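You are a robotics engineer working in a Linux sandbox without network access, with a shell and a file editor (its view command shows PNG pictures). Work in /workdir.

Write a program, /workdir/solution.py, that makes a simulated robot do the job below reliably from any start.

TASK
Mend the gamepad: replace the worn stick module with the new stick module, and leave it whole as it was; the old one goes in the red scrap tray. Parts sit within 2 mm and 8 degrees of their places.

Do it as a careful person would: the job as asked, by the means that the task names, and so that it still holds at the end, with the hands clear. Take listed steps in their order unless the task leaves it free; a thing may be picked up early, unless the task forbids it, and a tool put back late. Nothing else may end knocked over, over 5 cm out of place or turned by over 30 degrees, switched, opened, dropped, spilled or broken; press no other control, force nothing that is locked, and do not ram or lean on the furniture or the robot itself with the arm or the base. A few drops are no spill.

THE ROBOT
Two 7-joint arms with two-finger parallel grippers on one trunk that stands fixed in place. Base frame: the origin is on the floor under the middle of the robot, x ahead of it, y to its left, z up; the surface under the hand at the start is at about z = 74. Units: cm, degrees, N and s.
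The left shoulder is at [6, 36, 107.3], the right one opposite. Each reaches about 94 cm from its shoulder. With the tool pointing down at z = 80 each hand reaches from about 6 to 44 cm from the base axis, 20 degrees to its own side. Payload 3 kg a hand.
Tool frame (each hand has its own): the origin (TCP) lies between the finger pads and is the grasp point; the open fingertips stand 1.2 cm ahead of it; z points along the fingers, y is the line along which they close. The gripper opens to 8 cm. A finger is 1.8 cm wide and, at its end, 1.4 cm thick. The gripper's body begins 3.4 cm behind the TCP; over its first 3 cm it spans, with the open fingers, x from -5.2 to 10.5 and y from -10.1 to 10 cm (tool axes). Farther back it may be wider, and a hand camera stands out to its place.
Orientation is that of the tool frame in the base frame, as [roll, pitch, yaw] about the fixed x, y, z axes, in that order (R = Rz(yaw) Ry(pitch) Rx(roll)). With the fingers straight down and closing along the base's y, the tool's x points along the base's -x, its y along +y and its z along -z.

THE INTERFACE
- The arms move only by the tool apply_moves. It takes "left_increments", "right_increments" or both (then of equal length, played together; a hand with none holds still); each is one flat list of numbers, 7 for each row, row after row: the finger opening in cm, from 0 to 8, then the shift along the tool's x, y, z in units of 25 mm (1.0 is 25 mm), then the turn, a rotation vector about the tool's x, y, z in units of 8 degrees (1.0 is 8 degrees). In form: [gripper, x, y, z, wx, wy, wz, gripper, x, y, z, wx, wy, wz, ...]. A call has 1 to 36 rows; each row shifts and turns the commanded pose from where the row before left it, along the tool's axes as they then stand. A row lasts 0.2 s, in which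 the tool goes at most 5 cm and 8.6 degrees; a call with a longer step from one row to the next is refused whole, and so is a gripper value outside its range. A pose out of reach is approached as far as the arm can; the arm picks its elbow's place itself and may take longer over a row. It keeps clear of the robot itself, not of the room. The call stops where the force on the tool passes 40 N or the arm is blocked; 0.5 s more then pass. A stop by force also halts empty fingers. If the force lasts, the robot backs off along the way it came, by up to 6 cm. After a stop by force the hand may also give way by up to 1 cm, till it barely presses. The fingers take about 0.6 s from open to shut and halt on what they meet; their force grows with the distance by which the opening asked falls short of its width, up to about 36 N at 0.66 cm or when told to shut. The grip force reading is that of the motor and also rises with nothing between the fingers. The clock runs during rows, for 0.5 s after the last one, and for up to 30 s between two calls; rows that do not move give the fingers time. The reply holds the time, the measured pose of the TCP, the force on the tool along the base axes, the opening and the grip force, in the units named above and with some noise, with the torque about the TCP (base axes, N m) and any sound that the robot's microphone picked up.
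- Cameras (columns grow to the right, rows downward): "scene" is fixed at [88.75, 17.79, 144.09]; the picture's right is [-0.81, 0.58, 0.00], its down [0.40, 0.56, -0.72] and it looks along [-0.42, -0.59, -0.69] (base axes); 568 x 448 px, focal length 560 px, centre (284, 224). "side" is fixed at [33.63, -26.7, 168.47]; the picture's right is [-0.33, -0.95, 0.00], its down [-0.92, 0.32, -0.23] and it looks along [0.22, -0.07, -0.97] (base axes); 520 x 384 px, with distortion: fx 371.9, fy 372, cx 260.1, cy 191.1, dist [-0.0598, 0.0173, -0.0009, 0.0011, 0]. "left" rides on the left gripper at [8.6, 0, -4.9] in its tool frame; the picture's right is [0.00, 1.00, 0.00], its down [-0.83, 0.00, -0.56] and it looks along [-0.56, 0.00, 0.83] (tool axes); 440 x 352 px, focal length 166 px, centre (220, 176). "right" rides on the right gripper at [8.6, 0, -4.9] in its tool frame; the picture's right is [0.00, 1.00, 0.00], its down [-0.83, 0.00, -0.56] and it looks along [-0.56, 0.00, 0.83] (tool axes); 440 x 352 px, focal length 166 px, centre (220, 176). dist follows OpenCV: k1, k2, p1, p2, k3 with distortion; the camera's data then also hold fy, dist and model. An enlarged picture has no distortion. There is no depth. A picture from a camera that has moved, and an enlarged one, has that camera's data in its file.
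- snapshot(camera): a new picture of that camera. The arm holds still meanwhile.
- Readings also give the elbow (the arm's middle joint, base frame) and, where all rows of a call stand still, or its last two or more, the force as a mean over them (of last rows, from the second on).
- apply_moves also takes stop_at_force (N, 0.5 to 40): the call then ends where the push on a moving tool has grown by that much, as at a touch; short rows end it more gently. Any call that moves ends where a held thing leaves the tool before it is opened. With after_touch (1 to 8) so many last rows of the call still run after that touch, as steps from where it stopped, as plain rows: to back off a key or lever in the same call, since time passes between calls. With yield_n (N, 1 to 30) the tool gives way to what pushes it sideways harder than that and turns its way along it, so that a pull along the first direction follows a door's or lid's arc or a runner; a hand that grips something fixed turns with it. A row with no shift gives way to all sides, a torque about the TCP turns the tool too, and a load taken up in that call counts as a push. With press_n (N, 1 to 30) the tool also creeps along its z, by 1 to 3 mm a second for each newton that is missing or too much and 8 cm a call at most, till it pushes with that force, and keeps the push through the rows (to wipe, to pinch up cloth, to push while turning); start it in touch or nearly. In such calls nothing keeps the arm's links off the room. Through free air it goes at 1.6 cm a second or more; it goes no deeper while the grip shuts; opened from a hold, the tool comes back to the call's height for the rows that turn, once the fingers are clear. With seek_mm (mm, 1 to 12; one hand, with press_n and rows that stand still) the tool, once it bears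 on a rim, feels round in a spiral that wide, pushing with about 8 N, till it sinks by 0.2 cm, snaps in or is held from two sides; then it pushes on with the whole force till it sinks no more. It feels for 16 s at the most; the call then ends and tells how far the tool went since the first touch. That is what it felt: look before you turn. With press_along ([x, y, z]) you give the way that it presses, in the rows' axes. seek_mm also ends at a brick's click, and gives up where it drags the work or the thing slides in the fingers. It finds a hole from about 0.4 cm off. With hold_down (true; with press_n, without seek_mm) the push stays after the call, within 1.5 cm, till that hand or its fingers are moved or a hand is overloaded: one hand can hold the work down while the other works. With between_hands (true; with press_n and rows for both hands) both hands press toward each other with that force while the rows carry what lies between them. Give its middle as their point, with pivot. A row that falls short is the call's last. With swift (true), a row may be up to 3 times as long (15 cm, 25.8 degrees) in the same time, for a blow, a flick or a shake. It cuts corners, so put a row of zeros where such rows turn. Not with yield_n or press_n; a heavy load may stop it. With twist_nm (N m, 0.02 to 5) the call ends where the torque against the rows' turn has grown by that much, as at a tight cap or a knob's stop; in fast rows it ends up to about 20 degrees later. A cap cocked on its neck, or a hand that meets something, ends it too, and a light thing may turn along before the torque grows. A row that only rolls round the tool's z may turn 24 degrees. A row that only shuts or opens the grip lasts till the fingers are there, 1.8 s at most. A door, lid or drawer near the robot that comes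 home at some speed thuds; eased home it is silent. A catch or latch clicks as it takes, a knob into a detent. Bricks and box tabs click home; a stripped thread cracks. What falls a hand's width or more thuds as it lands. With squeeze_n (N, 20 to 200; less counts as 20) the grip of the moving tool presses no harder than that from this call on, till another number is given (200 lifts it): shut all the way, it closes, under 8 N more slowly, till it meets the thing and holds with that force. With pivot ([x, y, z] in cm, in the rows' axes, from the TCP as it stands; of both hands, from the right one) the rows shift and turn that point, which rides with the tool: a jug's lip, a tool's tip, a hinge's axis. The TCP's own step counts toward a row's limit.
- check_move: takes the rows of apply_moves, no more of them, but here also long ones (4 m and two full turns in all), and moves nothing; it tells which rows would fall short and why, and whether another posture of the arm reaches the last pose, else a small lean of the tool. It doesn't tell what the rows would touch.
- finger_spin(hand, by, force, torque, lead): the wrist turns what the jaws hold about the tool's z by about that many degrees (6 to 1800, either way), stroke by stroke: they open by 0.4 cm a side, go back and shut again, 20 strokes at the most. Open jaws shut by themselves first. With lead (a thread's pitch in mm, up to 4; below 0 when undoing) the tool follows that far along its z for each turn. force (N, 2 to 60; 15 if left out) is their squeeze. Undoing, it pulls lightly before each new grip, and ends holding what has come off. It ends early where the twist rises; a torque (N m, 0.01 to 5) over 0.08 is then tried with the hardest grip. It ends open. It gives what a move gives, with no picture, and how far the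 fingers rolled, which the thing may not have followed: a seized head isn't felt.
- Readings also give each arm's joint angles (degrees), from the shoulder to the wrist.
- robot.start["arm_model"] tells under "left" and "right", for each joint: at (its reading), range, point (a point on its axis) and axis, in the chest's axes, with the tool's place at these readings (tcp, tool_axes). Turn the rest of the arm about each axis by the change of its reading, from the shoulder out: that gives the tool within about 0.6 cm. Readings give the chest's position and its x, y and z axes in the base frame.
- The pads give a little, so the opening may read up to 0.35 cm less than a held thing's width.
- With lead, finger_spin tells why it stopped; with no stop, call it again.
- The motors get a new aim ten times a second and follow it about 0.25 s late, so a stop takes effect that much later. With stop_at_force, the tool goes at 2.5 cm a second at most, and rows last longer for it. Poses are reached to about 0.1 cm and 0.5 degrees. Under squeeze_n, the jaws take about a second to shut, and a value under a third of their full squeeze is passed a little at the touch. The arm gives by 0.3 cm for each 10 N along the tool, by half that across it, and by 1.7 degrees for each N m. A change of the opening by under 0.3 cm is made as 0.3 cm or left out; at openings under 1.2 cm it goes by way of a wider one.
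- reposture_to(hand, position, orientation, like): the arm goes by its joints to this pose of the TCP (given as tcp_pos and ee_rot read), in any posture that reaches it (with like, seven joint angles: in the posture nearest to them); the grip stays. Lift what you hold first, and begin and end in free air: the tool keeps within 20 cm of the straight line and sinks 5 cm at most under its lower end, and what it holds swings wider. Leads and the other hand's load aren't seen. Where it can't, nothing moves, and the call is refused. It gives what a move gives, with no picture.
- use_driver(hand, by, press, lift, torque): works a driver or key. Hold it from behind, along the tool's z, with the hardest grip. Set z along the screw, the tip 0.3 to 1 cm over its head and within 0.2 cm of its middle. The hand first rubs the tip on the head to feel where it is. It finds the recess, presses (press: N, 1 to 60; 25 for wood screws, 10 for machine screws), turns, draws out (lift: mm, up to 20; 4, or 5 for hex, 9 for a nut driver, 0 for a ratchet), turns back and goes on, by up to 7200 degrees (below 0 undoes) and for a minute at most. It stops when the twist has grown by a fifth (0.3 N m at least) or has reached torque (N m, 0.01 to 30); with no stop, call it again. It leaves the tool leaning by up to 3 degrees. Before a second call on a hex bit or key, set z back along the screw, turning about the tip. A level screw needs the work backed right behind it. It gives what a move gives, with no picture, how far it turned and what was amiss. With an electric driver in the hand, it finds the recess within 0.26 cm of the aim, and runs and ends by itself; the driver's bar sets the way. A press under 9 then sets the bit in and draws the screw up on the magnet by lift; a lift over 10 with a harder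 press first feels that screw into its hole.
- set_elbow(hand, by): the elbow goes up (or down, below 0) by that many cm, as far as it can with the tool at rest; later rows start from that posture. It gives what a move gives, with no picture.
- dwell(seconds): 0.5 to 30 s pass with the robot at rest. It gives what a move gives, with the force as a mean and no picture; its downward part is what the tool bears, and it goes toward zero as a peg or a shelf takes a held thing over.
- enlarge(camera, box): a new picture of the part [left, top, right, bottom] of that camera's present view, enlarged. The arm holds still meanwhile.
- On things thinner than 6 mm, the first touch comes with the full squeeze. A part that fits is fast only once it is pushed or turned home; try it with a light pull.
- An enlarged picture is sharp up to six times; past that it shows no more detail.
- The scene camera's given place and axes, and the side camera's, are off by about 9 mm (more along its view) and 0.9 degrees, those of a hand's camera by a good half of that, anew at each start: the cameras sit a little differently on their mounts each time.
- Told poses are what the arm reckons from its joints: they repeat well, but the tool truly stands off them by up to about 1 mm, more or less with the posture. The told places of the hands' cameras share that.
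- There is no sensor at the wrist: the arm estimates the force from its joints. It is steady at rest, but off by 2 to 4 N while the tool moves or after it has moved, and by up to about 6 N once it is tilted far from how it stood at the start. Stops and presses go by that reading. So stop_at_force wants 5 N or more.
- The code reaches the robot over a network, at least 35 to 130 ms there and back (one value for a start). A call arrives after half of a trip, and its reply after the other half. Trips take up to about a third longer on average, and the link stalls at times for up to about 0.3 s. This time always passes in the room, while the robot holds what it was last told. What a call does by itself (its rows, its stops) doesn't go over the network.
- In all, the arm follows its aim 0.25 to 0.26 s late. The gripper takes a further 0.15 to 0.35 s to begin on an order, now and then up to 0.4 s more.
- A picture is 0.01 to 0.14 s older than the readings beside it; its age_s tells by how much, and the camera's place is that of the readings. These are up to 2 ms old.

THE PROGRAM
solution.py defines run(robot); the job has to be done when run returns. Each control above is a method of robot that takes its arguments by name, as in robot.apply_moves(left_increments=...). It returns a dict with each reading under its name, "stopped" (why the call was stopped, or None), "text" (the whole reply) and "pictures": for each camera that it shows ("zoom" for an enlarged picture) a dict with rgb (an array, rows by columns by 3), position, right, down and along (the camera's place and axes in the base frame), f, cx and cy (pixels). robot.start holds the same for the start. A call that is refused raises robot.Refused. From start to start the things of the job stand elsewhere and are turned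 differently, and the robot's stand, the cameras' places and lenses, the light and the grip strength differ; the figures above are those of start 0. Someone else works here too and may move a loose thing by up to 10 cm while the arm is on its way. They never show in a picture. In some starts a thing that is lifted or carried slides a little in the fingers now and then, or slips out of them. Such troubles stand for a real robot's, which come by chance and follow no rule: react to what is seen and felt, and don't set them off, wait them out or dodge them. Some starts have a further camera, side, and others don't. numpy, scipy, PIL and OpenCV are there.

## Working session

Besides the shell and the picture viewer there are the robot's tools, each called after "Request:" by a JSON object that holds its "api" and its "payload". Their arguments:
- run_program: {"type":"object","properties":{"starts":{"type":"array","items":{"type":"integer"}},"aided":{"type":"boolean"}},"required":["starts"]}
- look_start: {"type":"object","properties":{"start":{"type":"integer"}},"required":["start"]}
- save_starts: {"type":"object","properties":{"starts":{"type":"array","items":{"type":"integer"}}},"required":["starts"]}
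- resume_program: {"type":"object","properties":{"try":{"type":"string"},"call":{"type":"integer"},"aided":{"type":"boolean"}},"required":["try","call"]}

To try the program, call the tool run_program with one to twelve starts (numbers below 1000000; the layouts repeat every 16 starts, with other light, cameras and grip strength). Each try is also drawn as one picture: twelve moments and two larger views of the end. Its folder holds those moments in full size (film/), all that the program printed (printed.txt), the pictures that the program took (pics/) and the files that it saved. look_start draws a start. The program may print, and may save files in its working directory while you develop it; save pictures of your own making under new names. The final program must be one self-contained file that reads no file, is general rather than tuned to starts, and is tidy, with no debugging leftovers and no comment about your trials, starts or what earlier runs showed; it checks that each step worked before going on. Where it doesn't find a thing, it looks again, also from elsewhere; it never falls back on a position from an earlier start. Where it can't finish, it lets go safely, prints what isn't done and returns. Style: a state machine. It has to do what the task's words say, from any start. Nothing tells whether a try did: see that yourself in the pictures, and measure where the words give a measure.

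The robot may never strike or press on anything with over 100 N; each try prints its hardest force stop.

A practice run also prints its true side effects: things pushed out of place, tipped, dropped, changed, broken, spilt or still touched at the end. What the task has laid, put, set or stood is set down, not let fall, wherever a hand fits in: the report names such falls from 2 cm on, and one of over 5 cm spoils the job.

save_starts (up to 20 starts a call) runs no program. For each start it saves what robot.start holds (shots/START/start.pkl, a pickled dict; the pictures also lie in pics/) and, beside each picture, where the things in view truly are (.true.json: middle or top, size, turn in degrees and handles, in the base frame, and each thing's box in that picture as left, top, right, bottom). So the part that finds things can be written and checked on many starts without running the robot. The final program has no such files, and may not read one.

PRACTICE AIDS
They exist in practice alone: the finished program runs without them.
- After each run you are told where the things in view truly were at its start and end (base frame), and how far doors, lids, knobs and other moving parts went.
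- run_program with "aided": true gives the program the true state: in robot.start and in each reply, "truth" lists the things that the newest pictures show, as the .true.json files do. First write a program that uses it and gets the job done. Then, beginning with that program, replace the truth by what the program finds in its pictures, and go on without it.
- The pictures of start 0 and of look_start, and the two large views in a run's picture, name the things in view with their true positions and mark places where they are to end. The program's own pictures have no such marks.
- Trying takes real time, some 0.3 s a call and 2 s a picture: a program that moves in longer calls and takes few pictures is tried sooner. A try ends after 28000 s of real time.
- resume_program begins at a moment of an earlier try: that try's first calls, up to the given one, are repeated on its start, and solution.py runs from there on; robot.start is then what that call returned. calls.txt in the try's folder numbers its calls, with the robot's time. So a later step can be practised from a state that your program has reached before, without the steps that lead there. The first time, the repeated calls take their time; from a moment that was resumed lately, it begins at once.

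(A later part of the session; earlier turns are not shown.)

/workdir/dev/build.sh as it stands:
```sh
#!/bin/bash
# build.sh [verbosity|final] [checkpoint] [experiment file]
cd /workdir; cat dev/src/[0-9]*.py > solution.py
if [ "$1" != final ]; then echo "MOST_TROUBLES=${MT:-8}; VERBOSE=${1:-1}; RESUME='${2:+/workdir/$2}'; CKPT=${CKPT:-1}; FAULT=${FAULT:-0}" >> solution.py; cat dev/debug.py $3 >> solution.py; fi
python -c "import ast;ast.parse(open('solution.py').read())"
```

```bash
cd /workdir && cat dev/src/6_job.py
```

```text
# -------------------------------------------------------------------------------------------- job

# Places of the camera for a first look, with the hand's yaw and lean.
SURVEY = ((34, -34, 116, 0, -15), (60, -36, 114, 0, -25), (52, -10, 114, -20, -25))
# Height and yaw of the hand, and how far it stands ahead and aside of the pad.
CALIBRATION = ((27.0, 0, 4.0, 10.0), (27.0, 70, 4.0, -10.0), (22.0, 140, 8.0, 6.0),
               (15.0, 110, 0.0, -4.0), (12.0, 70, 4.0, 0.0), (15.0, 10, 0.0, 4.0))
LEFT_REST = pose(30.0, 30.0, 108.0, -60.0)
HOLD_FORCE = 26.0
MOST_STEPS, MOST_TROUBLES = 300, 25

# What a parking spot should have, best first: bare wood around it, a gap to the other things, a
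# limit to its distance, reach to spare, and whether it stays out of the way of the work on the pad.
PARKING = ((3.5, 3.5, 21.0, 3.0, True), (1.5, 2.6, 27.0, 3.0, True), (1.0, 2.2, 40.0, 3.0, True),
           (1.0, 2.2, 40.0, 0.0, True), (1.0, 1.5, 40.0, 0.0, False))


def way_to_hold(handle):
    """The poses by which the open left hand comes to rest one finger at this place on the pad."""
    finger = twist([0.0, 0.0, 0.0, -6.0, 0.0, 0.0]) @ pose(0.2, -4.7, lean=27.0)
    return [handle @ pose(-back, 0.0, up) @ finger
            for back, up in ((8.0, 14.0), (2.0, 3.5), (0.0, 1.0), (0.0, 0.0))]


class Job(Bench):
    """The state machine. Each state returns the next one; a Trouble leads to recover."""

    def __init__(self, robot):
        super().__init__(robot)
        self.pad = make_pad()
        self.holder, self.tray = Thing("holder", HOLDER, 90), Thing("scrap tray", TRAY, 180)
        self.plate = make_plate()
        self.covers = [make_cap("right cap", STICKS[0]), make_cap("left cap", STICKS[1]),
                       make_disc(), self.plate]
        self.modules = [make_module("old module", stick) for stick in STICKS]
        self.new, self.worn = make_module("new module", STICKS[0]), None
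        for part in self.covers + self.modules:
            part.snap_onto(self.pad)
        self.new.put(pose(z=0.6), self.holder, 0.4)
        self.things = [self.pad, self.holder, self.tray, self.new, *self.covers, *self.modules]
        self.survey_views = []
        self.pad_origin, self.pad_seen, self.part = None, None, None
        self.way_back, self.moved_away = [], []

    def run(self):
        state, troubles = self.clear_hands, 0
        for step in itertools.count():
            if step > MOST_STEPS or troubles > MOST_TROUBLES:
                state = self.withdraw
            try:
                state = state()
            except (Trouble, ValueError, IndexError, cv2.error) as trouble:
                print(f"{state.__name__}: {trouble}")
                troubles += 1
                state = None if state == self.withdraw else self.recover
            if state is None:
                break
        for item in self.undone():
            print("not done:", item)

    def undone(self):
        if not self.scrapped():
            yield "the worn module is not in the tray"
        for part in (self.new, *self.covers):
            if not part.fast:
                yield f"the {part.name} is not on the pad"
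        if self.pad_origin is not None and self.pad_displaced():
            yield "the gamepad is not back in its place"

    def scrapped(self):
        return self.worn is not None and self.worn.host is self.tray

    def pad_displaced(self):
        here, origin = self.pad.pose, self.pad_origin
        return apart(here, origin) > 2.0 or askew(here, origin) > 10.0

    # Getting to know the place

    def clear_hands(self):
        x, y, _ = self.left.pose[:3, 3]
        self.left.move(pose(min(x, 45.0), y + 3.0, 110.0))
        self.left.move(LEFT_REST)
        self.left.set_opening(8.0)
        self.right.swing(pose(38.0, -33.0, 107.0))
        self.right.set_opening(8.0)
        return self.survey

    def survey(self):
        self.survey_views = []
        for vantage in SURVEY:
            self.right.swing(camera_at(*vantage))
            self.survey_views.append(self.wide_view())
        self.map_table()
        return self.feel_table

    def map_table(self):
        self.eye.learn_wood(self.survey_views, self.table)
        xs, ys = np.arange(20.0, 95.0, 1 / 3), np.arange(-70.0, 15.0, 1 / 3)
        for thing in (self.pad, self.holder, self.tray):
            scores, yaws = self.eye.search(thing, self.survey_views, xs, ys, self.table)
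            if scores.max() < 0.15:
                raise Trouble(f"the {thing.name} does not show")
            self.propose(thing, scores, yaws, xs, ys)
        self.room = Room(self.survey_views, self.lying(), self.table)

    def feel_table(self):
        hand, probe, tip = self.right, Thing("probe", DISC, 0), Grasp(pose(z=FINGERTIP), 0.0)
        middle = self.room.corner @ pose(18.0, 26.0)
        spot = next((spot for spot in self.spots(probe, middle, (0,), 4.0, 4.0)
                     if self.spare_room(probe, tip, spot) > 0.5), None)
        if spot is None:
            raise Trouble("there is no bare spot on the table")
        hand.set_opening(2.0)
        self.travel(hand, raised(spot, FINGERTIP + 5.0))
        felt = hand.slide(raised(spot, FINGERTIP + 0.6), 0.3, stop_at_force=GUARD)
        if not felt and not hand.touch(raised(spot, FINGERTIP - 4.0), 0.07):
            raise Trouble("the table was not felt")
        self.table = hand.pose[2, 3] - FINGERTIP
        hand.move(raised(hand.pose, 4.0))
        self.map_table()
        return self.calibrate

    def calibrate(self):
        """Finds the camera's place on its mount from views of the pad, first far and then near."""
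        pad, views = self.pad, []
        self.right.set_opening(8.0)
        for vantage in CALIBRATION:
            if self.look_from(pad.pose[:3, 3], *vantage):
                views.append(self.close_view(pad.solids(), 2.5 if len(views) < 2 else 1.2))
                pad.put(self.eye.fit(pad, views, reach=1.2, calibrate=True)[0])
        checks = [self.eye.fit(pad, [view], reach=0.2) for view in views]
        if len(views) < 4 or any(apart(found, pad.pose) > 0.25 or support.get(self.plate, 0) < 0.8
                                 for found, support in checks):
            self.eye.mount = np.zeros(6)
            raise Trouble("the views of the pad do not agree")
        self.pad_origin = self.pad.pose
        self.map_table()
        self.pad.put(self.pad_origin)
        return self.take_stock

    # Deciding

    def take_stock(self):
        if self.lost:
            return self.seek
        self.look_over()
        return self.choose

    def choose(self):
        self.follow_pad()
        pad, due = self.pad, self.due()
        if self.worn is None or self.worn.fast:
            self.part = next((part for part in self.covers if part.fast), self.worn)
            if self.part is None:
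                return self.tell_worn
            return self.take_off if self.workable(pad.pose, 0.0) else self.move_pad
        if not self.scrapped():
            self.part = self.worn
            return self.take_up
        if due is not None:
            self.part = due
            return self.take_up if self.workable(pad.pose, 0.0) else self.move_pad
        return self.return_pad if self.pad_displaced() else self.inspect

    def due(self):
        """The part that is to be fitted next, once the worn module is in the tray."""
        if not self.scrapped():
            return None
        return next((part for part in (self.new, *self.covers[::-1]) if not part.fast), None)

    def workable(self, place, spare):
        """Whether the hands have room for all that is still to be done, with the pad here."""
        pad, old = self.pad, [self.worn] if self.worn else self.modules
        for part in [part for part in self.covers + old if part.fast and old[0].fast]:
            if self.spare_room(pad, part.off_grasp, place @ part.home) < spare / 2:
                return False
            if part.tight:
                way = way_to_hold(place @ part.hold)
                way = self.left.path(LEFT_REST, way[0], 12.0, 90.0)[2:-1] + way
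                gaps = self.clearance(underside(hand_solids(8.0)), way, [pad]) - [1.0, 0.4]
                if not (-128.0 < yaw_of(place) < -82.0 and place[0, 3] > 42.0 + spare
                        and self.left.reaches(way[-1], 2.0 + spare) and gaps.min() > spare / 2):
                    return False
        return all(self.spare_room(pad, part.grasps[0], place @ part.home) > spare / 2
                   for part in self.covers)

    # Moving the pad

    def follow_pad(self):
        """If someone else has moved the pad, the place that it goes back to moves along."""
        if self.pad_seen is not None:
            self.pad_origin = self.pad.pose @ inverse(self.pad_seen) @ self.pad_origin
        self.pad_seen = self.pad.pose

    def move_pad(self):
        yaws = {np.clip(yaw_of(self.pad.pose), -120.0, -92.0), -92.0, -106.0, -120.0}
        for spare, gap in ((2.0, 3.5), (1.0, 1.5), (0.4, 0.8)):
            for place in self.spots(self.pad, self.pad.pose, yaws, 1.5, gap):
                if self.workable(place, spare):
                    self.carry_pad(place)
                    return self.take_stock
        raise Trouble("there is no place where both hands get at the pad")

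    def return_pad(self):
        places = self.spots(self.pad, self.pad_origin, [yaw_of(self.pad_origin)], 0.3, 0.7)
        if not places:
            raise Trouble("there is no place to put the pad back")
        self.pad_origin = places[0]
        self.carry_pad(places[0])
        return self.take_stock

    def carry_pad(self, place):
        grasp = self.best_grasp(self.pad, [self.pad.pose, place], self.pad.grasps)
        if grasp is None:
            raise Trouble("the hand has no room at the pad")
        self.approach(self.pad, grasp)
        self.follow_pad()
        self.grip(self.pad, grasp)
        self.take(self.pad)
        self.pad_seen = None
        self.right.move(raised(self.right.pose, 0.8), 0.3)
        self.set_down(place)
        self.look(self.pad)

    # Taking apart

    def tell_worn(self):
        """The worn module is the one that is not green like the new one."""
        view, _ = self.approach(self.pad, self.pad.grasps[0])
        green, rim = view.votes()["green"], cylinder("green", 0.9, 1.4, 1.4).points[:32]
        rim[:, :2] *= 0.88 / np.abs(rim[:, :2]).max(1, keepdims=True)
        shares = [view.sample(green, apply(part.pose, rim)).mean() for part in self.modules]
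        if np.ptp(shares) < 0.5:
            raise Trouble("the two modules look alike")
        self.worn = self.modules[int(np.argmin(shares))]
        self.worn.name, self.worn.shape = "worn module", module("brown")
        self.new.home = self.worn.home
        return self.take_stock

    def hold_pad(self, handle):
        hand = self.left
        far, near, over, hold = way_to_hold(handle)
        guarded = {"stop_at_force": GUARD}
        for goal, step, options in ((far, 3.5, {}), (near, 2.0, {}), (over, 0.4, guarded)):
            self.way_back.append(hand.pose)
            hand.move(goal, step, **options)
        self.way_back.append(over)
        if not hand.touch(raised(hold, -0.9), 0.1):
            raise Trouble("the left hand found no handle")
        hand.press(HOLD_FORCE, 7, hold_down=True)

    def release_pad(self):
        while self.way_back:
            self.left.move(self.way_back[-1], 0.5 if len(self.way_back) > 3 else 3.5)
            self.way_back.pop()
        self.left.straighten()

    def take_off(self):
        hand, part = self.right, self.part
        self.approach(part, part.off_grasp)
        self.grip(part, part.off_grasp)
        if part.tight:
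            self.hold_pad(self.pad.pose @ part.hold)
        gripped = hand.pose
        hand.slide(raised(gripped, 0.9 if part.tight else 0.4), 0.1)
        if self.link.sound == "pop":
            hand.move(raised(gripped, 1.0), 0.2)
        was_loose = part.tight and self.link.sound is None and hand.reading("force")[2] > -5.0
        if not (self.link.sound == "pop" or was_loose and hand.holds()):
            hand.touch(gripped)
            part.tight = True
            raise Trouble(f"the {part.name} did not come off")
        part.fast = False
        part.put(inverse(gripped) @ part.pose, hand)
        self.release_pad()
        hand.move(raised(gripped, part.entry + 0.8), 0.25)
        return self.scrap if part is self.worn else self.park

    def park(self):
        """Sets the load down on a free spot, keeping one for the faceplate if that is to come."""
        load, plate = self.right.load, self.plate
        self.check_load()
        kept = self.free_spot(plate, plate.pull) if plate.fast and not self.new.fast else None
        with plate.supposed(kept):
            spot = self.free_spot(load, self.right.grasp)
        self.set_down(spot)
        self.look(load)
        return self.take_stock

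    def free_spot(self, part, *grasps, yaws=None):
        """A spot with room for these grasps on the part, and for the one that it is fitted with."""
        yaws = yaws or [wrapped(yaw_of(self.pad.pose) + turn) for turn in (0, -45, -90, 45, 90)]
        for margin, gap, limit, reach, keep_workable in PARKING:
            for spot in self.spots(part, part.pose, yaws, margin, gap, limit):
                if all(self.right.reaches(spot @ way.at, reach)
                       and self.spare_room(part, way, spot) > 0.3
                       for way in (*grasps, part.grasps[0])):
                    with part.supposed(spot):
                        if not keep_workable or self.workable(self.pad.pose, 0.0):
                            return spot
        raise Trouble(f"there is no free spot for the {part.name}")

    def scrap(self):
        hand, worn = self.right, self.worn

        def inside(turn):
            return pose(*self.tray.pose[:2, 3], self.table + 0.4, yaw_of(worn.pose) + turn)

        turn = max(ANY_TURN, key=lambda turn: min(
            self.clearance(hand.cloud(), [raised(inside(turn) @ inverse(worn.seat), 2.0)])[0], 2.5)
            - abs(turn) / 360 + 9 * hand.reaches(inside(turn) @ inverse(worn.seat)))
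        self.travel(hand, raised(inside(turn) @ inverse(worn.seat), 3.0))
        self.look(self.tray)
        self.set_down(inside(0))
        self.check_tray()
        return self.take_stock

    def tray_is_filled(self):
        """Looks into the tray, and takes the worn module to be there if its brown shows."""
        self.right.set_opening(8.0)
        any(self.look_from(self.tray.pose[:3, 3], 11.0, yaw, -2.0) for yaw in (20.0, 70.0, -30.0))
        view, _ = self.look(self.tray)
        inside = view.silhouette([TRAY_MOUTH.placed(self.tray.pose)], 0) > 0
        filled = np.count_nonzero(view.votes()["brown"][inside] > 0.0) > 0.015 * inside.sum()
        if filled:
            self.worn.put(pose(z=0.4), self.tray)
        return filled

    def check_tray(self):
        if not self.tray_is_filled():
            self.miss(self.worn, "does not show in the tray")

    # Putting together

    def take_up(self):
        hand, part = self.right, self.part
        grasp = self.best_grasp(part, [part.pose], part.grasps)
        if grasp is None:
            return self.make_room
        _, support = self.approach(part, grasp)
        if support.get(part, 1.0) < 0.35:
            self.miss(part, "is not where it was")
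        self.grip(part, grasp)
        self.take(part)
        hand.move(raised(hand.pose, 1.2), 0.3)
        if part is self.worn:
            return self.scrap
        return self.fit if part is self.due() and grasp is part.grasps[0] else self.park

    def fit(self):
        hand, pad, part = self.right, self.pad, self.part

        def seated(rise):
            return raised(pad.pose @ part.home @ inverse(part.seat), rise)

        def stands_proud():
            return hand.pose[2, 3] > seated(0.35)[2, 3]

        above = part.entry + 0.8
        # The faceplate would hide the pad from right above it.
        offsets = ((8.0, 0.0), (0.0, 7.0), (0.0, -7.0)) if part is self.plate else ((0.0, 0.0),)
        self.travel(hand, max((seated(above) @ pose(*offset) for offset in offsets),
                              key=lambda at: min(self.clearance(hand.cloud(), [at])[0], 1.5)))
        self.look(pad)
        self.travel(hand, seated(above))
        if not self.check_load():
            raise Trouble(f"the {part.name} has shifted in the fingers")
        hand.move(seated(part.entry + 0.4), 0.5)
        hand.settle(seated(part.entry + 0.4))
        self.link.sound = None
        hand.touch(seated(-0.05))
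        if stands_proud():
            self.check_load()
        if stands_proud():
            hand.press(8.0, 3, seek_mm=3.0)
        if stands_proud():
            raise Trouble(f"the {part.name} did not find its seat")
        hand.press(30.0 if part is self.plate else 20.0, 10)
        if self.link.sound != "snap":
            hand.press(30.0, 12)
        if self.link.sound != "snap":
            raise Trouble(f"the {part.name} did not snap in")
        part.snap_onto(pad)
        self.moved_away = []
        self.let_go()
        self.look(pad)
        return self.take_stock

    # Putting things right

    def recover(self):
        hand, load = self.right, self.right.load
        self.release_pad()
        if self.pad_origin is None:
            hand.move(raised(hand.pose, max(0.0, self.table + 25.0 - hand.pose[2, 3])))
            return self.clear_hands
        self.link.call("dwell", seconds=1.5)
        if load and load is self.due() and self.link.sound == "snap":
            load.snap_onto(self.pad)
        elif load and hand.width > 0.25:
            if not hand.holds():
                load.put(raised(load.seat, -1.2), hand)
                hand.grasp = Grasp(inverse(load.seat), hand.width)
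            hand.move(raised(hand.pose, max(0.0, self.table + 9.0 - hand.pose[2, 3])), 0.5)
            return self.park
        elif load is self.pad:
            load.put(pose(*load.pose[:2, 3], self.table, yaw_of(load.pose)))
        elif load or self.part and self.part.fast and self.link.sound == "pop":
            self.lose(load or self.part)
        self.link.sound = None
        if hand.opening == 0.0:
            hand.set_opening(hand.grasp.opening)
        if hand.pose[2, 3] < self.table + 8.0:
            hand.move(raised(hand.pose, HOVER), 1.0)
        hand.straighten()
        return self.take_stock

    def seek(self):
        """Finds a part that has fallen, wherever and however it lies."""
        part, self.pad_seen = self.lost, None
        if part is self.worn and self.tray_is_filled():
            self.lost = None
            return self.take_stock
        found = self.hunt(part)
        if found is None:
            return self.uncover
        if tilt_of(found) > 7.0 or found[2, 3] > self.table + 0.25:
            part.put(found)
            return self.rescue
        self.lost = None
        part.put(pose(*found[:2, 3], self.table, yaw_of(found)))
        return self.choose

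    def rescue(self):
        """Takes a part that lies awry and stands it on the table, by changing the hand's lean.

        Where the lean falls short of that, the part is laid so that the next attempt can do it.
        """
        hand, part = self.right, self.lost
        options = self.ways_to_right(part)
        taken = self.best_grasp(part, [part.pose], list(options))
        if taken is None:
            return self.drag if part is self.plate else self.make_room
        hand.set_opening(taken.opening)
        above = backed(part.pose @ taken.at, HOVER)
        upright = pose(*above[:3, 3], yaw_of(above))
        self.travel(hand, upright)
        self.travel(hand, above)
        self.grip(part, taken)
        hand.grasp = options[taken]
        if part.symmetry < 360:
            hand.grasp.at = pose(yaw=180.0 - yaw_of(hand.grasp.at)) @ hand.grasp.at
        part.put(inverse(hand.grasp.at), hand)
        hand.move(above, 0.3)
        if part.symmetry < 360:
            self.travel(hand, upright)
        if part is self.worn:
            self.lost = None
            return self.scrap
        again = part.grasps[0].tipped(-38.0)
        self.set_down(self.free_spot(part, hand.grasp, again, yaws=[-60.0, -48.0]), 0.6)
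        return self.seek

    def ways_to_right(self, part):
        """Grasps on a fallen part, the best first, each with the grasp that it counts as after."""
        top, options = max(solid.points[:, 2].max() for solid in part.solids()), []
        for grasp, lean in itertools.product(part.grasps, range(-180, 180, 5)):
            taken = grasp.tipped(lean)
            at = part.pose @ taken.at
            if tilt_of(grasp.at) > 1.0 or tilt_of(at) > 48.0 or not self.right.reaches(at):
                continue
            lowest = apply(at, underside(hand_solids(taken.opening)))[:, 2].min()
            rise, roll = max(0.0, self.table + 0.15 - lowest), abs(at[2, 1])
            if rise > (0.4 if roll > 0.15 else top + FINGERTIP - 0.35 - at[2, 3]):
                continue
            taken.at = inverse(part.pose) @ raised(at, rise)
            strain = (0.3 * tilt_of(at) + 60.0 * roll + 20.0 * (rise + grasp.at[2, 3])
                      + 2.0 * abs(grasp.at[0, 3]))
            for attitude in (0, 90, -90, 180, -180):
                kept = np.clip(lean - attitude, -52, 25)
                rest = abs(lean - attitude - kept)
                cost = strain + rest + 0.3 * abs(kept) + abs(attitude) * (part is not self.worn)
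                if rest < 30.0:
                    options.append((cost, taken, grasp.tipped(kept)))
        ways = {}
        for _, taken, after in sorted(options, key=lambda option: option[0]):
            ways.setdefault(taken, after)
        return ways

    def clear_away(self, part):
        """The state that moves away a close neighbour of the part, if it has one."""
        cloud = underside(part.solids())
        gaps = {thing: min(solid.distance(cloud).min() for solid in thing.solids())
                for thing in self.lying([part, *self.moved_away]) if thing.grasps}
        for thing in sorted(gaps, key=gaps.get):
            if gaps[thing] < 2.5 and self.best_grasp(thing, [thing.pose], thing.grasps):
                self.moved_away.append(thing)
                if thing is self.pad:
                    return self.move_pad
                self.part = thing
                return self.take_up
        return None

    def uncover(self):
        """A part that does not show anywhere may be hidden by what lies at its last place."""
        state = self.clear_away(self.lost)
        if state is None:
            raise Trouble(f"the {self.lost.name} has not turned up")
        return state

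    def make_room(self):
        """Frees a part that lies so near to others that the fingers cannot get around it."""
        return self.clear_away(self.lost or self.part) or self.drag

    def drag(self):
        """Draws a part into the open by pressing on its top."""
        hand, part = self.right, self.lost or self.part
        thing = part.carrier
        at, shift = self.way_out(part)
        hand.set_opening(0.4)
        self.travel(hand, raised(at, HOVER + 1.0))
        if not hand.touch(at, 0.2):
            raise Trouble(f"the {part.name} was not felt")
        hand.slide(shift @ hand.pose, 0.4, press_n=8.0, press_along=hand.down())
        thing.put(shift @ thing.pose)
        hand.move(raised(hand.pose, HOVER), 1.0)
        self.moved_away = []
        return self.take_stock

    def way_out(self, part):
        """The pose in which the fingertips rest on the part, and the shift that frees the part."""
        thing, (x, y, z) = part.carrier, (part.pose @ part.middle)[:3, 3]
        flat, cloud = pose(x, y, self.table, yaw_of(part.pose)), underside(thing.solids())
        on_top = inverse(thing.pose) @ pose(x, y, z + 0.15)
        tips = [Grasp(on_top @ pose(yaw=turn, lean=lean) @ pose(z=FINGERTIP), 0.0, 0.4)
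                for lean in (0, 20) for turn in ANY_TURN]
        cramped, ways = min(self.clearance(cloud, [pose()], [thing])[1], 0.3), part.grasps[:4]
        for gap, spare in ((3.5, 1.0), (2.0, 0.1), (0.5, 0.0)):
            for spot in self.spots(thing, flat, [yaw_of(flat)], 0.5, gap, 15.0):
                shifts = [pose(*shift) for shift in np.linspace(0.0, (spot - flat)[:3, 3], 12)]
                if (apart(spot, flat) < 1.0
                        or self.clearance(cloud, shifts, [thing])[1] < cramped - 0.2
                        or all(self.spare_room(part, way, spot) < spare for way in ways)):
                    continue
                tip = self.best_grasp(thing, [shift @ thing.pose for shift in shifts[::3]], tips)
                if tip:
                    return thing.pose @ tip.at, shifts[-1]
        raise Trouble(f"the hand has no room at the {part.name}")

    # Ending

    def inspect(self):
        """Has a last look into the tray and at the pad."""
        self.check_tray()
        any(self.look_from(self.pad.pose[:3, 3], 13.0, yaw, -2.0) for yaw in (70.0, 20.0, 120.0))
        _, support = self.look(self.pad)
        for part in self.covers:
            part.fast = support.get(part, 0.0) > 0.4
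        return self.withdraw

    def withdraw(self):
        """Puts down what may still be held, and takes both hands away."""
        hand = self.right
        with contextlib.suppress(Trouble):
            self.release_pad()
            if hand.load and hand.holds():
                self.set_down(self.free_spot(hand.load, hand.grasp))
        if hand.load:
            hand.touch(raised(hand.pose, self.table + FINGERTIP - hand.pose[2, 3]), 0.3)
        if hand.opening == 0.0:
            hand.set_opening(hand.grasp.opening)
        hand.move(raised(hand.pose, max(0.0, self.table + 25.0 - hand.pose[2, 3])), 2.0)
        return None


def run(robot):
    Job(robot).run()
```

```bash
cd /workdir && ls runs/111_start132/ck_* | tail -30 | tr '\n' ' ' && echo && ls runs/111_start126/ck_* | tail -40 | tr '\n' ' ' && echo && cat dev/debug.py && MT=8 dev/build.sh 1 runs/111_start132/ck_551.pkl
```

```text
runs/111_start132/ck_422.pkl runs/111_start132/ck_466.pkl runs/111_start132/ck_481.pkl runs/111_start132/ck_498.pkl runs/111_start132/ck_501.pkl runs/111_start132/ck_532.pkl runs/111_start132/ck_551.pkl runs/111_start132/ck_605.pkl runs/111_start132/ck_610.pkl runs/111_start132/ck_612.pkl runs/111_start132/ck_663.pkl runs/111_start132/ck_667.pkl runs/111_start132/ck_669.pkl runs/111_start132/ck_721.pkl runs/111_start132/ck_726.pkl runs/111_start132/ck_728.pkl runs/111_start132/ck_761.pkl runs/111_start132/ck_762.pkl runs/111_start132/ck_805.pkl runs/111_start132/ck_810.pkl runs/111_start132/ck_812.pkl runs/111_start132/ck_864.pkl runs/111_start132/ck_868.pkl runs/111_start132/ck_870.pkl runs/111_start132/ck_921.pkl runs/111_start132/ck_925.pkl runs/111_start132/ck_927.pkl runs/111_start132/ck_976.pkl runs/111_start132/ck_980.pkl runs/111_start132/ck_982.pkl 
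runs/111_start126/ck_1534.pkl runs/111_start126/ck_1535.pkl runs/111_start126/ck_155.pkl runs/111_start126/ck_162.pkl runs/111_start126/ck_1679.pkl runs/111_start126/ck_1680.pkl runs/111_start126/ck_1827.pkl runs/111_start126/ck_196.pkl runs/111_start126/ck_206.pkl runs/111_start126/ck_214.pkl runs/111_start126/ck_247.pkl runs/111_start126/ck_256.pkl runs/111_start126/ck_263.pkl runs/111_start126/ck_270.pkl runs/111_start126/ck_276.pkl runs/111_start126/ck_306.pkl runs/111_start126/ck_328.pkl runs/111_start126/ck_336.pkl runs/111_start126/ck_354.pkl runs/111_start126/ck_363.pkl runs/111_start126/ck_372.pkl runs/111_start126/ck_383.pkl runs/111_start126/ck_385.pkl runs/111_start126/ck_392.pkl runs/111_start126/ck_407.pkl runs/111_start126/ck_429.pkl runs/111_start126/ck_436.pkl runs/111_start126/ck_451.pkl runs/111_start126/ck_459.pkl runs/111_start126/ck_461.pkl runs/111_start126/ck_474.pkl runs/111_start126/ck_476.pkl runs/111_start126/ck_505.pkl runs/111_start126/ck_506.pkl runs/111_start126/ck_654.pkl runs/111_start126/ck_655.pkl runs/111_start126/ck_797.pkl runs/111_start126/ck_798.pkl runs/111_start126/ck_944.pkl runs/111_start126/ck_945.pkl 


# ---- debug tail
import time as _t
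np.set_printoptions(precision=2,suppress=True,linewidth=220)
_S=dict(n=0,job=None,elbow=99,truth=None,calls=0)
def _p(T): return '(%.2f %.2f %.2f y%.1f t%.1f)'%(*T[:3,3],yaw_of(T),np.degrees(np.arccos(np.clip(T[2,2],-1,1))))
_F=open('log.txt','w',buffering=1); _print=print
def _log(*a): _print('  ',*a,file=_F)
def print(*a):
    _print(*a,file=_F)
    if not str(a[0]).startswith('>'): _print('#%d'%_S['calls'],' '.join(map(str,a))[:160])
_TN={'gamepad':('gamepad shell',(0,-2.0)),'faceplate':('faceplate',(0,0)),'holder':('pink parts',(0,0)),'scrap tray':('red scrap',(0,0)),'right cap':('thumb cap',(0,0)),'left cap':('thumb cap',(0,0)),'direction disc':('direction',(0,0)),'new module':('stick module',(0,0)),'worn module':('worn stick',(0,0))}
def _true(thing,T):
    if not _S['truth']: return ''
    n,o=_TN[thing.name]; mid={'faceplate':.62,'direction disc':.44}.get(thing.name,1.4 if 'module' in thing.name else .85)
    p=apply(T,[*o,mid]); c=[t for t in _S['truth'] if t['name'].startswith(n) and t.get('centre')]
    if not c: return 'T-'
    t=min(c,key=lambda t:np.linalg.norm(np.array(t['centre'])-p)); e=np.array(t['centre'])-p
    return 'T%s y%s t%s'%(e.round(1),t.get('yaw'),t.get('tilt'))
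_call=Link.call
def _call2(self,control,**k):
    j=_S['job']
    if FAULT and j and control=='apply_moves' and 'right_increments' in k and j.right.load and j.right.load is not j.pad and j.right.opening==0 and 'press_n' not in k and 'stop_at_force' not in k and _S.get('faults',0)<2 and j.lost is None:
        rng=_S.setdefault('rng',np.random.default_rng(int(abs(j.pad_origin[0,3])*1000)%9973+int(FAULT*1000)))
        rows=np.array(k['right_increments']).reshape(-1,7)
        if np.abs(rows[:,1:]).sum()>0.3 and rng.random()<FAULT:
            i=rng.integers(0,len(rows)); rows=np.vstack([rows,np.zeros((4,7))])[:i+4][:36]; i=min(i,32); rows[i:,0]=min(8,j.right.width+1.2)
            _S['faults']=_S.get('faults',0)+1; print('FAULT',j.right.load.name,_p(j.right.load.pose),'pad',_p(j.pad.pose))
            self.robot.apply_moves(right_increments=rows.ravel().tolist()); _S['calls']+=1
            k['right_increments']=[0.0]*7*6
    r=_call(self,control,**k); _S['calls']+=1
    if r.get('truth'): _S['truth']=r['truth']
    if j and j.room is not None: _S['elbow']=min(_S['elbow'],self.readings['right_elbow'][1]-j.room.wall)
    if control=="reposture_to" and VERBOSE>1: _log("REPOST",np.round(r["right_elbow"]).astype(int),np.round(r["right_joint angles"]).astype(int))
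    if control=='apply_moves':
        side='left' if 'left_increments' in k else 'right'
        h=[l for l in r['text'].split('\n') if not l.startswith(('left_','right_','chest','clock','left j','right j','stops so'))]
        hard=[l for l in h if l.startswith('hardest')]; h=[l for l in h if not l.startswith('hardest')]
        if hard and hard!=_S.get('hard'): _S['hard']=hard; print('HARD',hard[0])
        if VERBOSE>1 or ((h or 'press_n' in k) and VERBOSE):
            _log('#%d'%_S['calls'],side[0],r[side+'_tcp_pos'],r[side+'_ee_rot'],'F',r[side+'_force'],'w',r[side+'_width'],'E',np.round(r[side+'_elbow']).astype(int),np.round(r[side+'_joint angles']).astype(int) if VERBOSE>1 else '',{a:b for a,b in k.items() if a in('press_n','seek_mm')},' | '.join(h).replace('the force on the tool changed by as much as was asked','TOUCH').split('; the commanded')[0][:230])
    return r
Link.call=_call2
_fit=Eye.fit
def _fit2(self,thing,views,*a,**k):
    T0=thing.pose; T,sup=_fit(self,thing,views,*a,**k)
    if k.get('reach')==0.2 or (a and (a[0] is ANYHOW or a[0] is ON_TABLE)): return T,sup
    _S['n']+=1; v=views[-1]; im=cv2.resize(np.clip(v.rgb*1.25,0,255).astype('u1'),None,fx=2,fy=2,interpolation=cv2.INTER_CUBIC)
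    try:
        P,N,C,O=v.outline(thing.solids(T),k.get('others',())); P[0]; sp=v.project(P); sc=v.focal/v.in_camera(P)[:,2]
        sh,cl=v.edges(sp,N,C,max(2.5,0.09*sc.mean()))
        for p,a,b in zip(sp,np.abs(sh/sc),cl): cv2.circle(im,(int(round(2*p[0]+.5)),int(round(2*p[1]+.5))),1,(255,0,0) if b<=0.4 else (255,255,0) if a>0.07 else (0,255,0),-1)
    except Exception as e: pass
    cv2.imwrite('f%03d_%s.jpg'%(_S['n'],thing.name.replace(' ','_')),im[...,::-1])
    d=inverse(T0)@T
    if VERBOSE: _log('f%d'%_S['n'],'HAND' if isinstance(thing.host,Hand) else 'fit',thing.name,_p(T),'d',d[:3,3],turn_between(T0,T).round(1),' '.join('%s %.2f'%(getattr(o,'name',o)[:5],s) for o,s in sup.items()),_true(thing,T),self.mount if k.get('calibrate') else '')
    return T,sup
Eye.fit=_fit2
_loc=Eye.locate
def _loc2(self,thing,views,points,table):
    t0=_t.process_time(); T,s=_loc(self,thing,views,points,table); ims=[]
    for v in views:
        im=np.clip(v.rgb*1.25,0,255).astype('u1')
        for p in v.project(v.outline(thing.solids(T))[0]): cv2.circle(im,(int(round(p[0])),int(round(p[1]))),1,(0,255,0),-1)
        ims.append(im)
    _S['n']+=1; cv2.imwrite('f%03d_locate.jpg'%_S['n'],np.hstack(ims)[...,::-1])
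    _log('f%d'%_S['n'],'LOCATE',thing.name,np.array(points),_p(T),'%.2f'%s,_true(thing,T),'cpu %.0f'%(_t.process_time()-t0))
    return T,s
Eye.locate=_loc2
_gr=Bench.grip
def _gr2(self,thing,grasp):
    if self.lost: _log('GRIP',np.round(self.right.reading('joint angles')).astype(int),thing.name,'hand',_p(thing.pose@grasp.at),'rel',_p(grasp.at),'w',grasp.width,'spare %.2f'%self.spare_room(thing,grasp,thing.pose))
    return _gr(self,thing,grasp)
Bench.grip=_gr2
_bl=Eye.blobs
def _bl2(self,*a):
    r=_bl(self,*a); _log('blobs',*r); return r
Eye.blobs=_bl2
def _wrap(name):
    f=getattr(Job,name)
    def g(self):
        _S['job']=self
        if name not in('survey','feel_table','choose'): _save(self,name)
        if name=='recover' and self.right.load and not self.right.holds() and _S['truth']: print('LOST',self.right.load.name,_p(self.right.load.pose),'pad',_p(self.pad.pose))
        if name!='choose' and (name!='take_stock' or VERBOSE): print('>',name,self.part.name if self.part else '','#%d'%_S['calls'],'t%.0f'%self.link.readings['clock'],'elb %.0f'%_S['elbow'])
        return f(self)
    g.__name__=name; setattr(Job,name,g)
for _n in 'survey feel_table calibrate take_stock choose move_pad return_pad tell_worn take_off park scrap take_up fit inspect recover seek rescue uncover make_room drag withdraw'.split(): _wrap(_n)

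import pickle as _pk, sys as _sys, types as _ty, os as _os
_CONST=dict(SHELL=SHELL,PLATE=PLATE,DISC=DISC,CAP=CAP,HOLDER=HOLDER,TRAY=TRAY)
_G=globals()
def _reg():
    m=_ty.ModuleType(Job.__module__); m.__dict__.update(_G); _sys.modules[Job.__module__]=m
def _save(job,name):
    if not CKPT: return
    class P(_pk.Pickler):
        def persistent_id(s,o):
            if o is job.link.robot: return 'robot'
            if o is job.survey_views and name!='calibrate': return 'empty'
            if o is job.link.readings: return 'readings'
            for k,v in _CONST.items():
                if o is v: return k
    _reg()
    import gzip
    with gzip.open('ck_%03d.pkl'%_S['calls'],'wb',compresslevel=1) as f: P(f).dump((job,name,_S['n']))
def _old(job):
    job.link.still=False; job.__dict__.setdefault('felt',[]); job.__dict__.setdefault('moved_away',[]); job.plate=job.covers[-1]
    if hasattr(job,'grasp'): job.right.grasp=job.grasp; job.left.grasp=None; job.lost=None; del job.grasp; job.covers[-1].grasps=make_plate().grasps
def _load(robot,path):
    class U(_pk.Unpickler):
        def persistent_load(s,k): return robot if k=='robot' else [] if k=='empty' else dict(robot.start) if k=='readings' else _CONST[k]
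    _reg(); import gzip
    job,name,_S['n']=U(gzip.open(path,'rb')).load(); _old(job); name={'choose':'take_stock'}.get(name,name); _S['calls']=int(path[-7:-4]); _S['job']=job
    return job,name
def truth(job,*names):
    r=job.link.call('snapshot',camera='scene')
    for t in r.get('truth',[]):
        if any(n in t['name'] for n in names): print('     T',t['name'],t.get('centre'),t.get('yaw'),t.get('tilt'),t.get('foot_top_z'))
def run(robot):
    if RESUME:
        job,name=_load(robot,RESUME)
        if 'experiment' in _G: return experiment(job)
        job.clear_hands=getattr(job,name); job.run()
    else: Job(robot).run()
    _print('end; elbow gap %.0f; cpu %.0f'%(_S['elbow'],_t.process_time()))
```

```bash
cd /workdir && cat dev/src/5_bench.py
```

```text
# ------------------------------------------------------------------------------------------ bench

HOVER = 3.5
HIGH = 34.0
PICTURE = np.array([440.0, 352.0])
# Places of the camera, from the table's corner, with the hand's yaw and lean.
OVERLOOK = ((26.0, 35.0, 42.0, 90, -25), (32.0, 30.0, 42.0, 0, -25), (22.0, 42.0, 42.0, 30, -20))
# Prior spreads of a fit to a load that is held as it was taken, and to one that has slid.
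IN_HAND = (0.1, 0.05, 0.005, 0.5, 1.5, 1.0)
SLID = (0.5, 0.05, 0.5, 1.0, 8.0, 1.0)


def camera_at(x, y, z, yaw, lean):
    """The pose of the hand that puts its camera at this point."""
    return pose(x, y, z, yaw, lean) @ pose(*-CAMERA[:3, 3])


def backed(grasped, by):
    """The pose above a grasp from which the open fingers come down along the thing's sides."""
    way = np.array([0.0, 0.0, 1.0]) - grasped[2, 1] * grasped[:3, 1]
    return pose(*by * way / way[2]) @ grasped


class Bench:
    """What is known of the table and the things on it, and the skills that work on them."""

    def __init__(self, robot):
        self.link = Link(robot)
        self.left, self.right = Hand(self.link, "left", -20.0), Hand(self.link, "right", 45.0)
        self.eye, self.room, self.table = Eye(), None, 74.0
        self.things, self.felt, self.lost = [], [], None
        self.lens = robot.start["pictures"]["right"]

    def lying(self, besides=()):
        """The things that lie on the table by themselves, and what has only been felt there."""
        return [thing for thing in self.things + self.felt
                if thing.host is None and thing.seat is not None and thing not in besides]

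    def lose(self, part):
        """Notes that a part is not where it should be."""
        self.lost, part.fast = part, False
        part.put(part.pose)

    def miss(self, thing, complaint):
        if isinstance(thing, Part):
            self.lose(thing)
        raise Trouble(f"the {thing.name} {complaint}")

    # Looking

    def view(self, picture):
        solids = self.right.solids()
        return View(self.eye, picture, self.right.pose, solids[:1] + solids[-4:])

    def wide_view(self):
        return self.view(self.link.picture("snapshot"))

    def close_view(self, solids, margin):
        """An enlarged picture of the solids and a margin around them."""
        points = np.vstack([solid.points for solid in solids])
        whole = self.view(self.lens)
        pixels = whole.project(points)
        border = margin * whole.focal / whole.in_camera(points.mean(0))[2]
        low, high = np.clip([pixels.min(0) - border, pixels.max(0) + border], 0.0, PICTURE)
        size = PICTURE * np.clip(((high - low) / PICTURE).max(), 1 / 6, 0.99)
        corner = np.clip((low + high - size) / 2, 0.0, PICTURE - size)
        box = [*corner.tolist(), *(corner + size).tolist()]
        return self.view(self.link.picture("enlarge", box=box))

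    def in_the_way(self, thing):
        others = self.lying([thing]) + [load for load in self.right.riders if load is not thing]
        return [solid for other in others for solid in other.solids()]

    def measure(self, thing, view, reach=0.7):
        """Fits the thing to the view and, if it shows there, keeps its pose."""
        found, support = self.eye.fit(thing, [view], reach=reach, others=self.in_the_way(thing))
        if support["all"] > 0.55:
            thing.put(found)
            return support
        return {}

    def search_near(self, thing, view, radius):
        """Matches the thing's colours around its last place, then fits it."""
        before = thing.pose
        reach = radius + thing.extent + 2.0
        span = np.arange(-reach, reach, 0.2 if thing.extent > 3.0 else 0.1)
        xs, ys = before[0, 3] + span, before[1, 3] + span
        scores, yaws = self.eye.search(thing, [view], xs, ys, self.table)
        scores[np.hypot(span[:, None], span) > radius] = -1.0
        self.propose(thing, scores, yaws, xs, ys)
        support = self.measure(thing, view)
        if not support:
            thing.put(before)
        return support

    def propose(self, thing, scores, yaws, xs, ys):
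        """Puts the thing at the best score, turned as little as its symmetry allows."""
        row, column = np.unravel_index(np.argmax(scores), scores.shape)
        yaw = -90.0 if thing.seat is None else yaw_of(thing.pose)
        if thing.symmetry:
            half = thing.symmetry / 2
            yaw += (yaws[row, column] - yaw + half) % thing.symmetry - half
        thing.put(pose(xs[row], ys[column], self.table, yaw))

    def look(self, thing):
        """Measures a thing that lies near the hand; gives the view and the support of its parts."""
        view = self.close_view(thing.solids(), 1.2)
        support = self.measure(thing, view) or self.search_near(thing, view, 2.5)
        for rise in (0.0, 8.0):
            if not support:
                self.right.move(raised(self.right.pose, rise), 2.0)
                if self.find(thing, self.wide_view(), trusting=False):
                    raise Trouble(f"the {thing.name} has been moved")
        if not support:
            self.miss(thing, "is not where it was")
        return view, support

    def find(self, thing, view, trusting=True):
        """Looks for the thing all over a wide view, and checks what it finds by enlarging it."""
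        xs = np.arange(self.room.edge - 3.0, 96.0, 1 / 3)
        ys = np.arange(self.room.wall, 15.0, 1 / 3)
        scores, yaws = self.eye.search(thing, [view], xs, ys, self.table)
        before = thing.pose
        distance = np.hypot(xs[:, None] - before[0, 3], ys - before[1, 3])
        in_place, nearby = (scores[distance < limit].max(initial=0.0) for limit in (0.7, 3.0))
        if trusting and (in_place > max(0.3, nearby - 0.03)
                         or self.measure(thing, self.close_view(thing.solids(), 2.0))):
            return True
        grid = np.stack(np.meshgrid(xs, ys, [self.table + 0.5], indexing="ij"), -1).reshape(-1, 3)
        gaps = [self.room.clearance(grid + [0.0, 0.0, 1.5]),
                *(solid.distance(grid) for solid in self.in_the_way(thing))]
        scores -= 0.005 * distance + (np.min(gaps, 0) < 0.5).reshape(scores.shape)
        for _ in range(3):
            self.propose(thing, scores, yaws, xs, ys)
            x, y = thing.pose[:2, 3]
            if self.search_near(thing, self.close_view(thing.solids(), 2.0), 2.0):
                return True
            thing.put(before)
            scores[np.hypot(xs[:, None] - x, ys - y) < 3.0] = -1.0
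        return False

    def look_over(self):
        """Looks from above, and from other sides if need be, until every thing is accounted for."""
        self.felt = []
        missing = self.lying()
        for vantage in OVERLOOK:
            self.right.set_opening(8.0)
            self.travel(self.right, self.room.corner @ camera_at(*vantage))
            view = self.wide_view()
            missing = [thing for thing in missing if not self.find(thing, view)]
            if not missing:
                return
        self.miss(missing[-1], "is nowhere to be seen")

    def look_from(self, point, height, yaw, ahead, aside=0.0):
        """Takes the hand to about this offset from a point; tells whether there was room for it."""
        hand, cloud = self.right, self.right.cloud()
        above = pose(*point[:2], self.table + height, yaw)
        for lift, share, shift in itertools.product((0, 5, 10), (1, 0), (0, -4, 4, 8)):
            at = above @ pose(ahead + shift, aside * share, lift)
            if hand.reaches(at, 1.0) and self.clearance(cloud, [at])[0] > 3.0:
                self.travel(hand, at)
                return True
        return False

    def sight(self, part, around, height, radius):
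        """Views of the table around a point, and the places in them that show the part's colour."""
        region, views = cylinder("wood", radius, 0.0, 4.0).placed(pose(*around[:2], self.table)), []
        for yaw in (-15.0, 70.0, 150.0, 25.0, 110.0, -60.0):
            if len(views) < 3 and self.look_from(around, height, yaw, -0.2 * height):
                views.append(self.close_view([region], 0.0))
        if len(views) < 2:
            return views, []
        for thing in self.lying([part]):
            self.measure(thing, views[-1])
        points = self.eye.blobs(part, views, [*around[:2], self.table], radius + 1.0,
                                self.in_the_way(part))
        points = [point for point in points if self.room.clearance(point[None])[0] > 0.0]
        return views, sorted(points, key=lambda point: np.hypot(*(point - around)[:2])
                             + 20.0 * (self.room.bare_around(point[None])[0] == 0.0))

    def hunt(self, part):
        """The pose of a fallen part, or None: its colour is looked for, then its shape fitted."""
        self.right.set_opening(8.0)
        last, best = part.pose[:3, 3], (None, 0.55)
        middle = apply(self.room.corner, [24.0, 30.0, 0.0])
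        for region in ((last, 24.0, 22.0), (middle, 32.0, 36.0)):
            for point in [*self.sight(part, *region)[1][:3], last]:
                views, near = self.sight(part, point, 9.0 + part.extent, part.extent + 2.0)
                if near:
                    found = self.eye.locate(part, views, near[:2], self.table)
                    best = max(best, found, key=lambda tried: tried[1])
                if best[1] > 0.7:
                    break
            if best[0] is not None:
                break
        return best[0]

    def check_load(self):
        """Measures how the load sits in the fingers; tells whether that is how it was taken."""
        hand, load = self.right, self.right.load
        view, others, taken = self.close_view(load.solids(), 0.9), self.in_the_way(load), load.seat
        best, support = self.eye.fit(load, [view], IN_HAND, hand.pose, 0.25, others)
        share = support["all"]
        if share < 0.85:
            for ahead, down in ((0.0, 0.0), (0.0, 0.5), (-0.5, 0.2), (0.5, 0.2)):
                load.put(pose(ahead, 0.0, -down) @ taken, hand)
                found, support = self.eye.fit(load, [view], SLID, hand.pose, 0.4, others)
                # Glare can pass for an edge, so a fit that turns the load needs more support.
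                score = support["all"] - 0.015 * askew(load.pose, found)
                if score > max(share + 0.08, 0.6):
                    best, share = found, score
        load.put(inverse(hand.pose) @ best if share > 0.5 else taken, hand)
        return share > 0.5 and apart(taken, load.seat) < 0.25 and askew(taken, load.seat) < 3.0

    # Moving

    def clearance(self, cloud, poses, besides=()):
        """How near the cloud comes, at these poses, to the room and to the loose things."""
        points = np.vstack([apply(matrix, cloud) for matrix in poses])
        low = points[points[:, 2] < self.table + 8.0]
        gaps = [solid.distance(low).min(initial=9.0)
                for thing in self.lying(besides) for solid in thing.solids()]
        return np.array([self.room.clearance(points).min(), min(gaps, default=9.0)])

    def travel(self, hand, goal):
        """Goes up as far as the way demands, across, and down to the goal."""
        start, cloud = hand.pose, hand.cloud()
        wanted = np.array([1.5, 0.6 if hand.load else 1.0])
        lower, upper = sorted([start[2, 3], goal[2, 3]])
        routes = []
        for lift in (0.0, 0.5, 1.0, 2.0, 3.0, 4.5, 7.0, 12.0, 20.0, 30.0):
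            top = min(min(upper, lower + 9.0) + lift, self.table + HIGH)
            first, last = (raised(end, max(0.0, top - end[2, 3])) for end in (start, goal))
            wanted[0] = min(1.5, self.clearance(cloud, [first, last])[0] - 0.2)
            middle = apply(self.room.corner, [22.0, 27.0, top - self.table])
            for stops in ((), (last[:3, 3],), (first[:3, 3],), (middle,)):
                turns = [np.c_[end[:, :3], [*stop, 1.0]] for stop in stops for end in (first, last)]
                corners = [first, *turns, last]
                legs = zip(corners, corners[1:])
                poses = [at for leg in legs for at in hand.path(*leg, 1.0, 5.0)]
                spare = (self.clearance(cloud, poses) - wanted).min()
                routes.append((spare, corners))
                if spare >= 0.0:
                    break
            if spare >= 0.0:
                break
        spare, corners = max(routes, key=lambda route: route[0])
        options = {} if spare >= 0.0 else {"stop_at_force": GUARD}
        for corner in [*corners, goal]:
            if apart(hand.pose, corner) > 0.25 or askew(hand.pose, corner) > 1.0:
                hand.swing(corner, 2.0 if hand.load else 3.5, **options)

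    def spare_room(self, thing, grasp, place):
        """The clearance that is left over when the right hand has the thing, at that place."""
        at = place @ grasp.at
        if not self.right.reaches(at):
            return -9.0
        cloud = underside(hand_solids(grasp.opening))
        room, things = self.clearance(cloud, [at, backed(at, HOVER)], [thing.carrier])
        return min(room - 1.0, things - 0.4, 2.7 * (things - 0.4))

    def best_grasp(self, thing, places, grasps):
        """The first grasp with room to spare at all the places, or else the least cramped one."""
        spares = []
        for grasp in grasps:
            spares.append(min(self.spare_room(thing, grasp, place) for place in places))
            if spares[-1] > 0.0:
                break
        return grasps[int(np.argmax(spares))] if max(spares, default=-9.0) > -0.95 else None

    def spots(self, thing, near, yaws, margin, gap, limit=40.0):
        """Places on bare wood for the thing, a gap away from the others; the nearest come first."""
        rims = [solid.points[:32:2] for solid in thing.shape if solid.low < 1.0]
        outline = np.vstack([*rims, *(rims[0][::4] * share for share in (0.2, 0.55)),
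                             (rims[0] + np.roll(rims[0], 1, 0))[::4] / 2])
        span = np.arange(-42.0, 42.1, 1.5)
        grid = np.array([(near[0, 3] + x, near[1, 3] + y, self.table + 0.5)
                         for x in span for y in span if np.hypot(x, y) < limit])
        grid = grid[self.room.bare_around(grid) > margin]
        others = [solid.placed(other.pose) for other in self.lying([thing])
                  for solid in other.shape if solid.low < 1.0]
        found = []
        for yaw in yaws:
            points = (grid[:, None] + apply(pose(yaw=yaw), outline) * [1, 1, 0]).reshape(-1, 3)
            spare = self.room.bare_around(points) - margin
            for solid in others:
                spare = np.minimum(spare, solid.distance(points) - gap)
            found += [pose(x, y, self.table, yaw)
                      for x, y, _ in grid[spare.reshape(-1, len(outline)).min(1) > 0.0]]
        found.sort(key=lambda spot: apart(spot, near) + 0.08 * abs(turn_between(near, spot)[2]))
        return found

    # Handling

    def approach(self, thing, grasp):
        """Brings the open hand over the thing and measures it from there."""
        self.right.set_opening(grasp.opening)
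        self.travel(self.right, raised(thing.pose @ grasp.at, HOVER))
        return self.look(thing.carrier)

    def grip(self, thing, grasp):
        hand, at = self.right, thing.pose @ grasp.at
        hand.move(backed(at, HOVER - 0.7), 1.0)
        hand.settle(backed(at, HOVER - 0.7))
        hand.move(at, 0.4, stop_at_force=GUARD)
        hand.grasp, self.link.sound = grasp, None
        hand.set_opening(0.0)
        if not hand.holds():
            raise Trouble(f"the fingers did not close on the {thing.name}")

    def take(self, thing):
        thing.put(inverse(self.right.pose) @ thing.pose, self.right)

    def let_go(self):
        hand = self.right
        hand.set_opening(hand.grasp.opening - 0.3)
        hand.move(raised(hand.pose, HOVER), 1.0)

    def set_down(self, place, depth=0.1):
        """Carries the load to the place, lowers it until it stands and lets go."""
        hand, load = self.right, self.right.load
        at = place @ inverse(load.seat)
        self.travel(hand, raised(at, max(1.5, hand.pose[2, 3] - at[2, 3])))
        if not hand.touch(raised(at, 1.5), 0.4):
            hand.touch(raised(at, -depth), 0.15)
        rest = load.pose
        if rest[2, 3] > place[2, 3] + 0.4 + depth * 2 + 0.5 * len(self.felt):
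            self.felt.append(Thing("obstacle", load.shape, 0))
            self.felt[-1].put(place)
            raise Trouble(f"something lies under the {load.name}")
        load.put(pose(*rest[:2, 3], place[2, 3], yaw_of(rest)))
        self.let_go()
```

Request:
{"api": "resume_program", "payload": {"try": "111_start132", "call": 551, "aided": true}}

```text
start 132: the program ran to its end; ended at 1091 s after 219 calls; force stops 0; side effects: none; picture: runs/113_start132/film.png
truly, at the start (base frame, cm): gamepad shell middle [49.1, -36.5, 75.9], turned -90.0 degrees; stick module middle [55.1, -14.4, 76.0], turned -103.0 degrees; faceplate middle [51.1, -36.5, 76.8], turned -90.0 degrees; thumb cap middle [50.2, -34.6, 78.1], turned -90.0 degrees; thumb cap middle [50.2, -38.4, 78.1], turned -90.0 degrees; direction disc middle [51.7, -31.7, 77.7], turned -90.0 degrees; red scrap tray top [45.0, -9.5, 74.4], turned 90.0 degrees; blue plug middle [47.4, 2.6, 74.6], turned -90.0 degrees; red scrap tray middle [45.0, -9.5, 75.0], turned -90.0 degrees; blue plug middle [47.4, 7.4, 74.6], turned -90.0 degrees; pink parts holder middle [55.1, -14.4, 74.5], turned -103.0 degrees; blue lead middle [36.2, 5.0, 74.3]; orange plug middle [47.4, 13.6, 74.5], turned -90.0 degrees; orange plug middle [47.4, 18.4, 74.5], turned -90.0 degrees; orange lead middle [36.2, 16.0, 74.3]; green plug middle [47.7, 24.6, 74.6], turned -90.0 degrees
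truly, at the end (base frame, cm): gamepad shell middle [49.0, -36.3, 75.9], turned -90.0 degrees; faceplate middle [51.0, -36.3, 76.8], turned -90.0 degrees; thumb cap middle [50.1, -34.4, 78.1], turned -90.0 degrees; thumb cap middle [50.1, -38.2, 78.1], turned -90.0 degrees; direction disc middle [51.6, -31.5, 77.7], turned -91.0 degrees; worn stick module middle [45.0, -9.4, 75.8], turned -120.0 degrees; red scrap tray top [45.0, -9.5, 74.4], turned 90.0 degrees; pink parts holder middle [55.1, -14.4, 74.5], turned -103.0 degrees; green lead middle [36.2, 27.0, 74.3]; lens brush middle [37.0, 49.0, 78.4], turned -90.0 degrees; gamepad leaflet middle [82.1, -28.2, 87.3], turned -97.0 degrees; orange lead middle [36.2, 16.0, 74.3]; green plug middle [47.7, 29.4, 74.6], turned -90.0 degrees; red scrap tray middle [45.0, -9.5, 75.0], turned -90.0 degrees; green plug middle [47.7, 24.6, 74.6], turned -90.0 degrees; small spray bottle middle [44.0, 49.5, 79.3], turned -90.0 degrees
end; elbow gap 16; cpu 16
```

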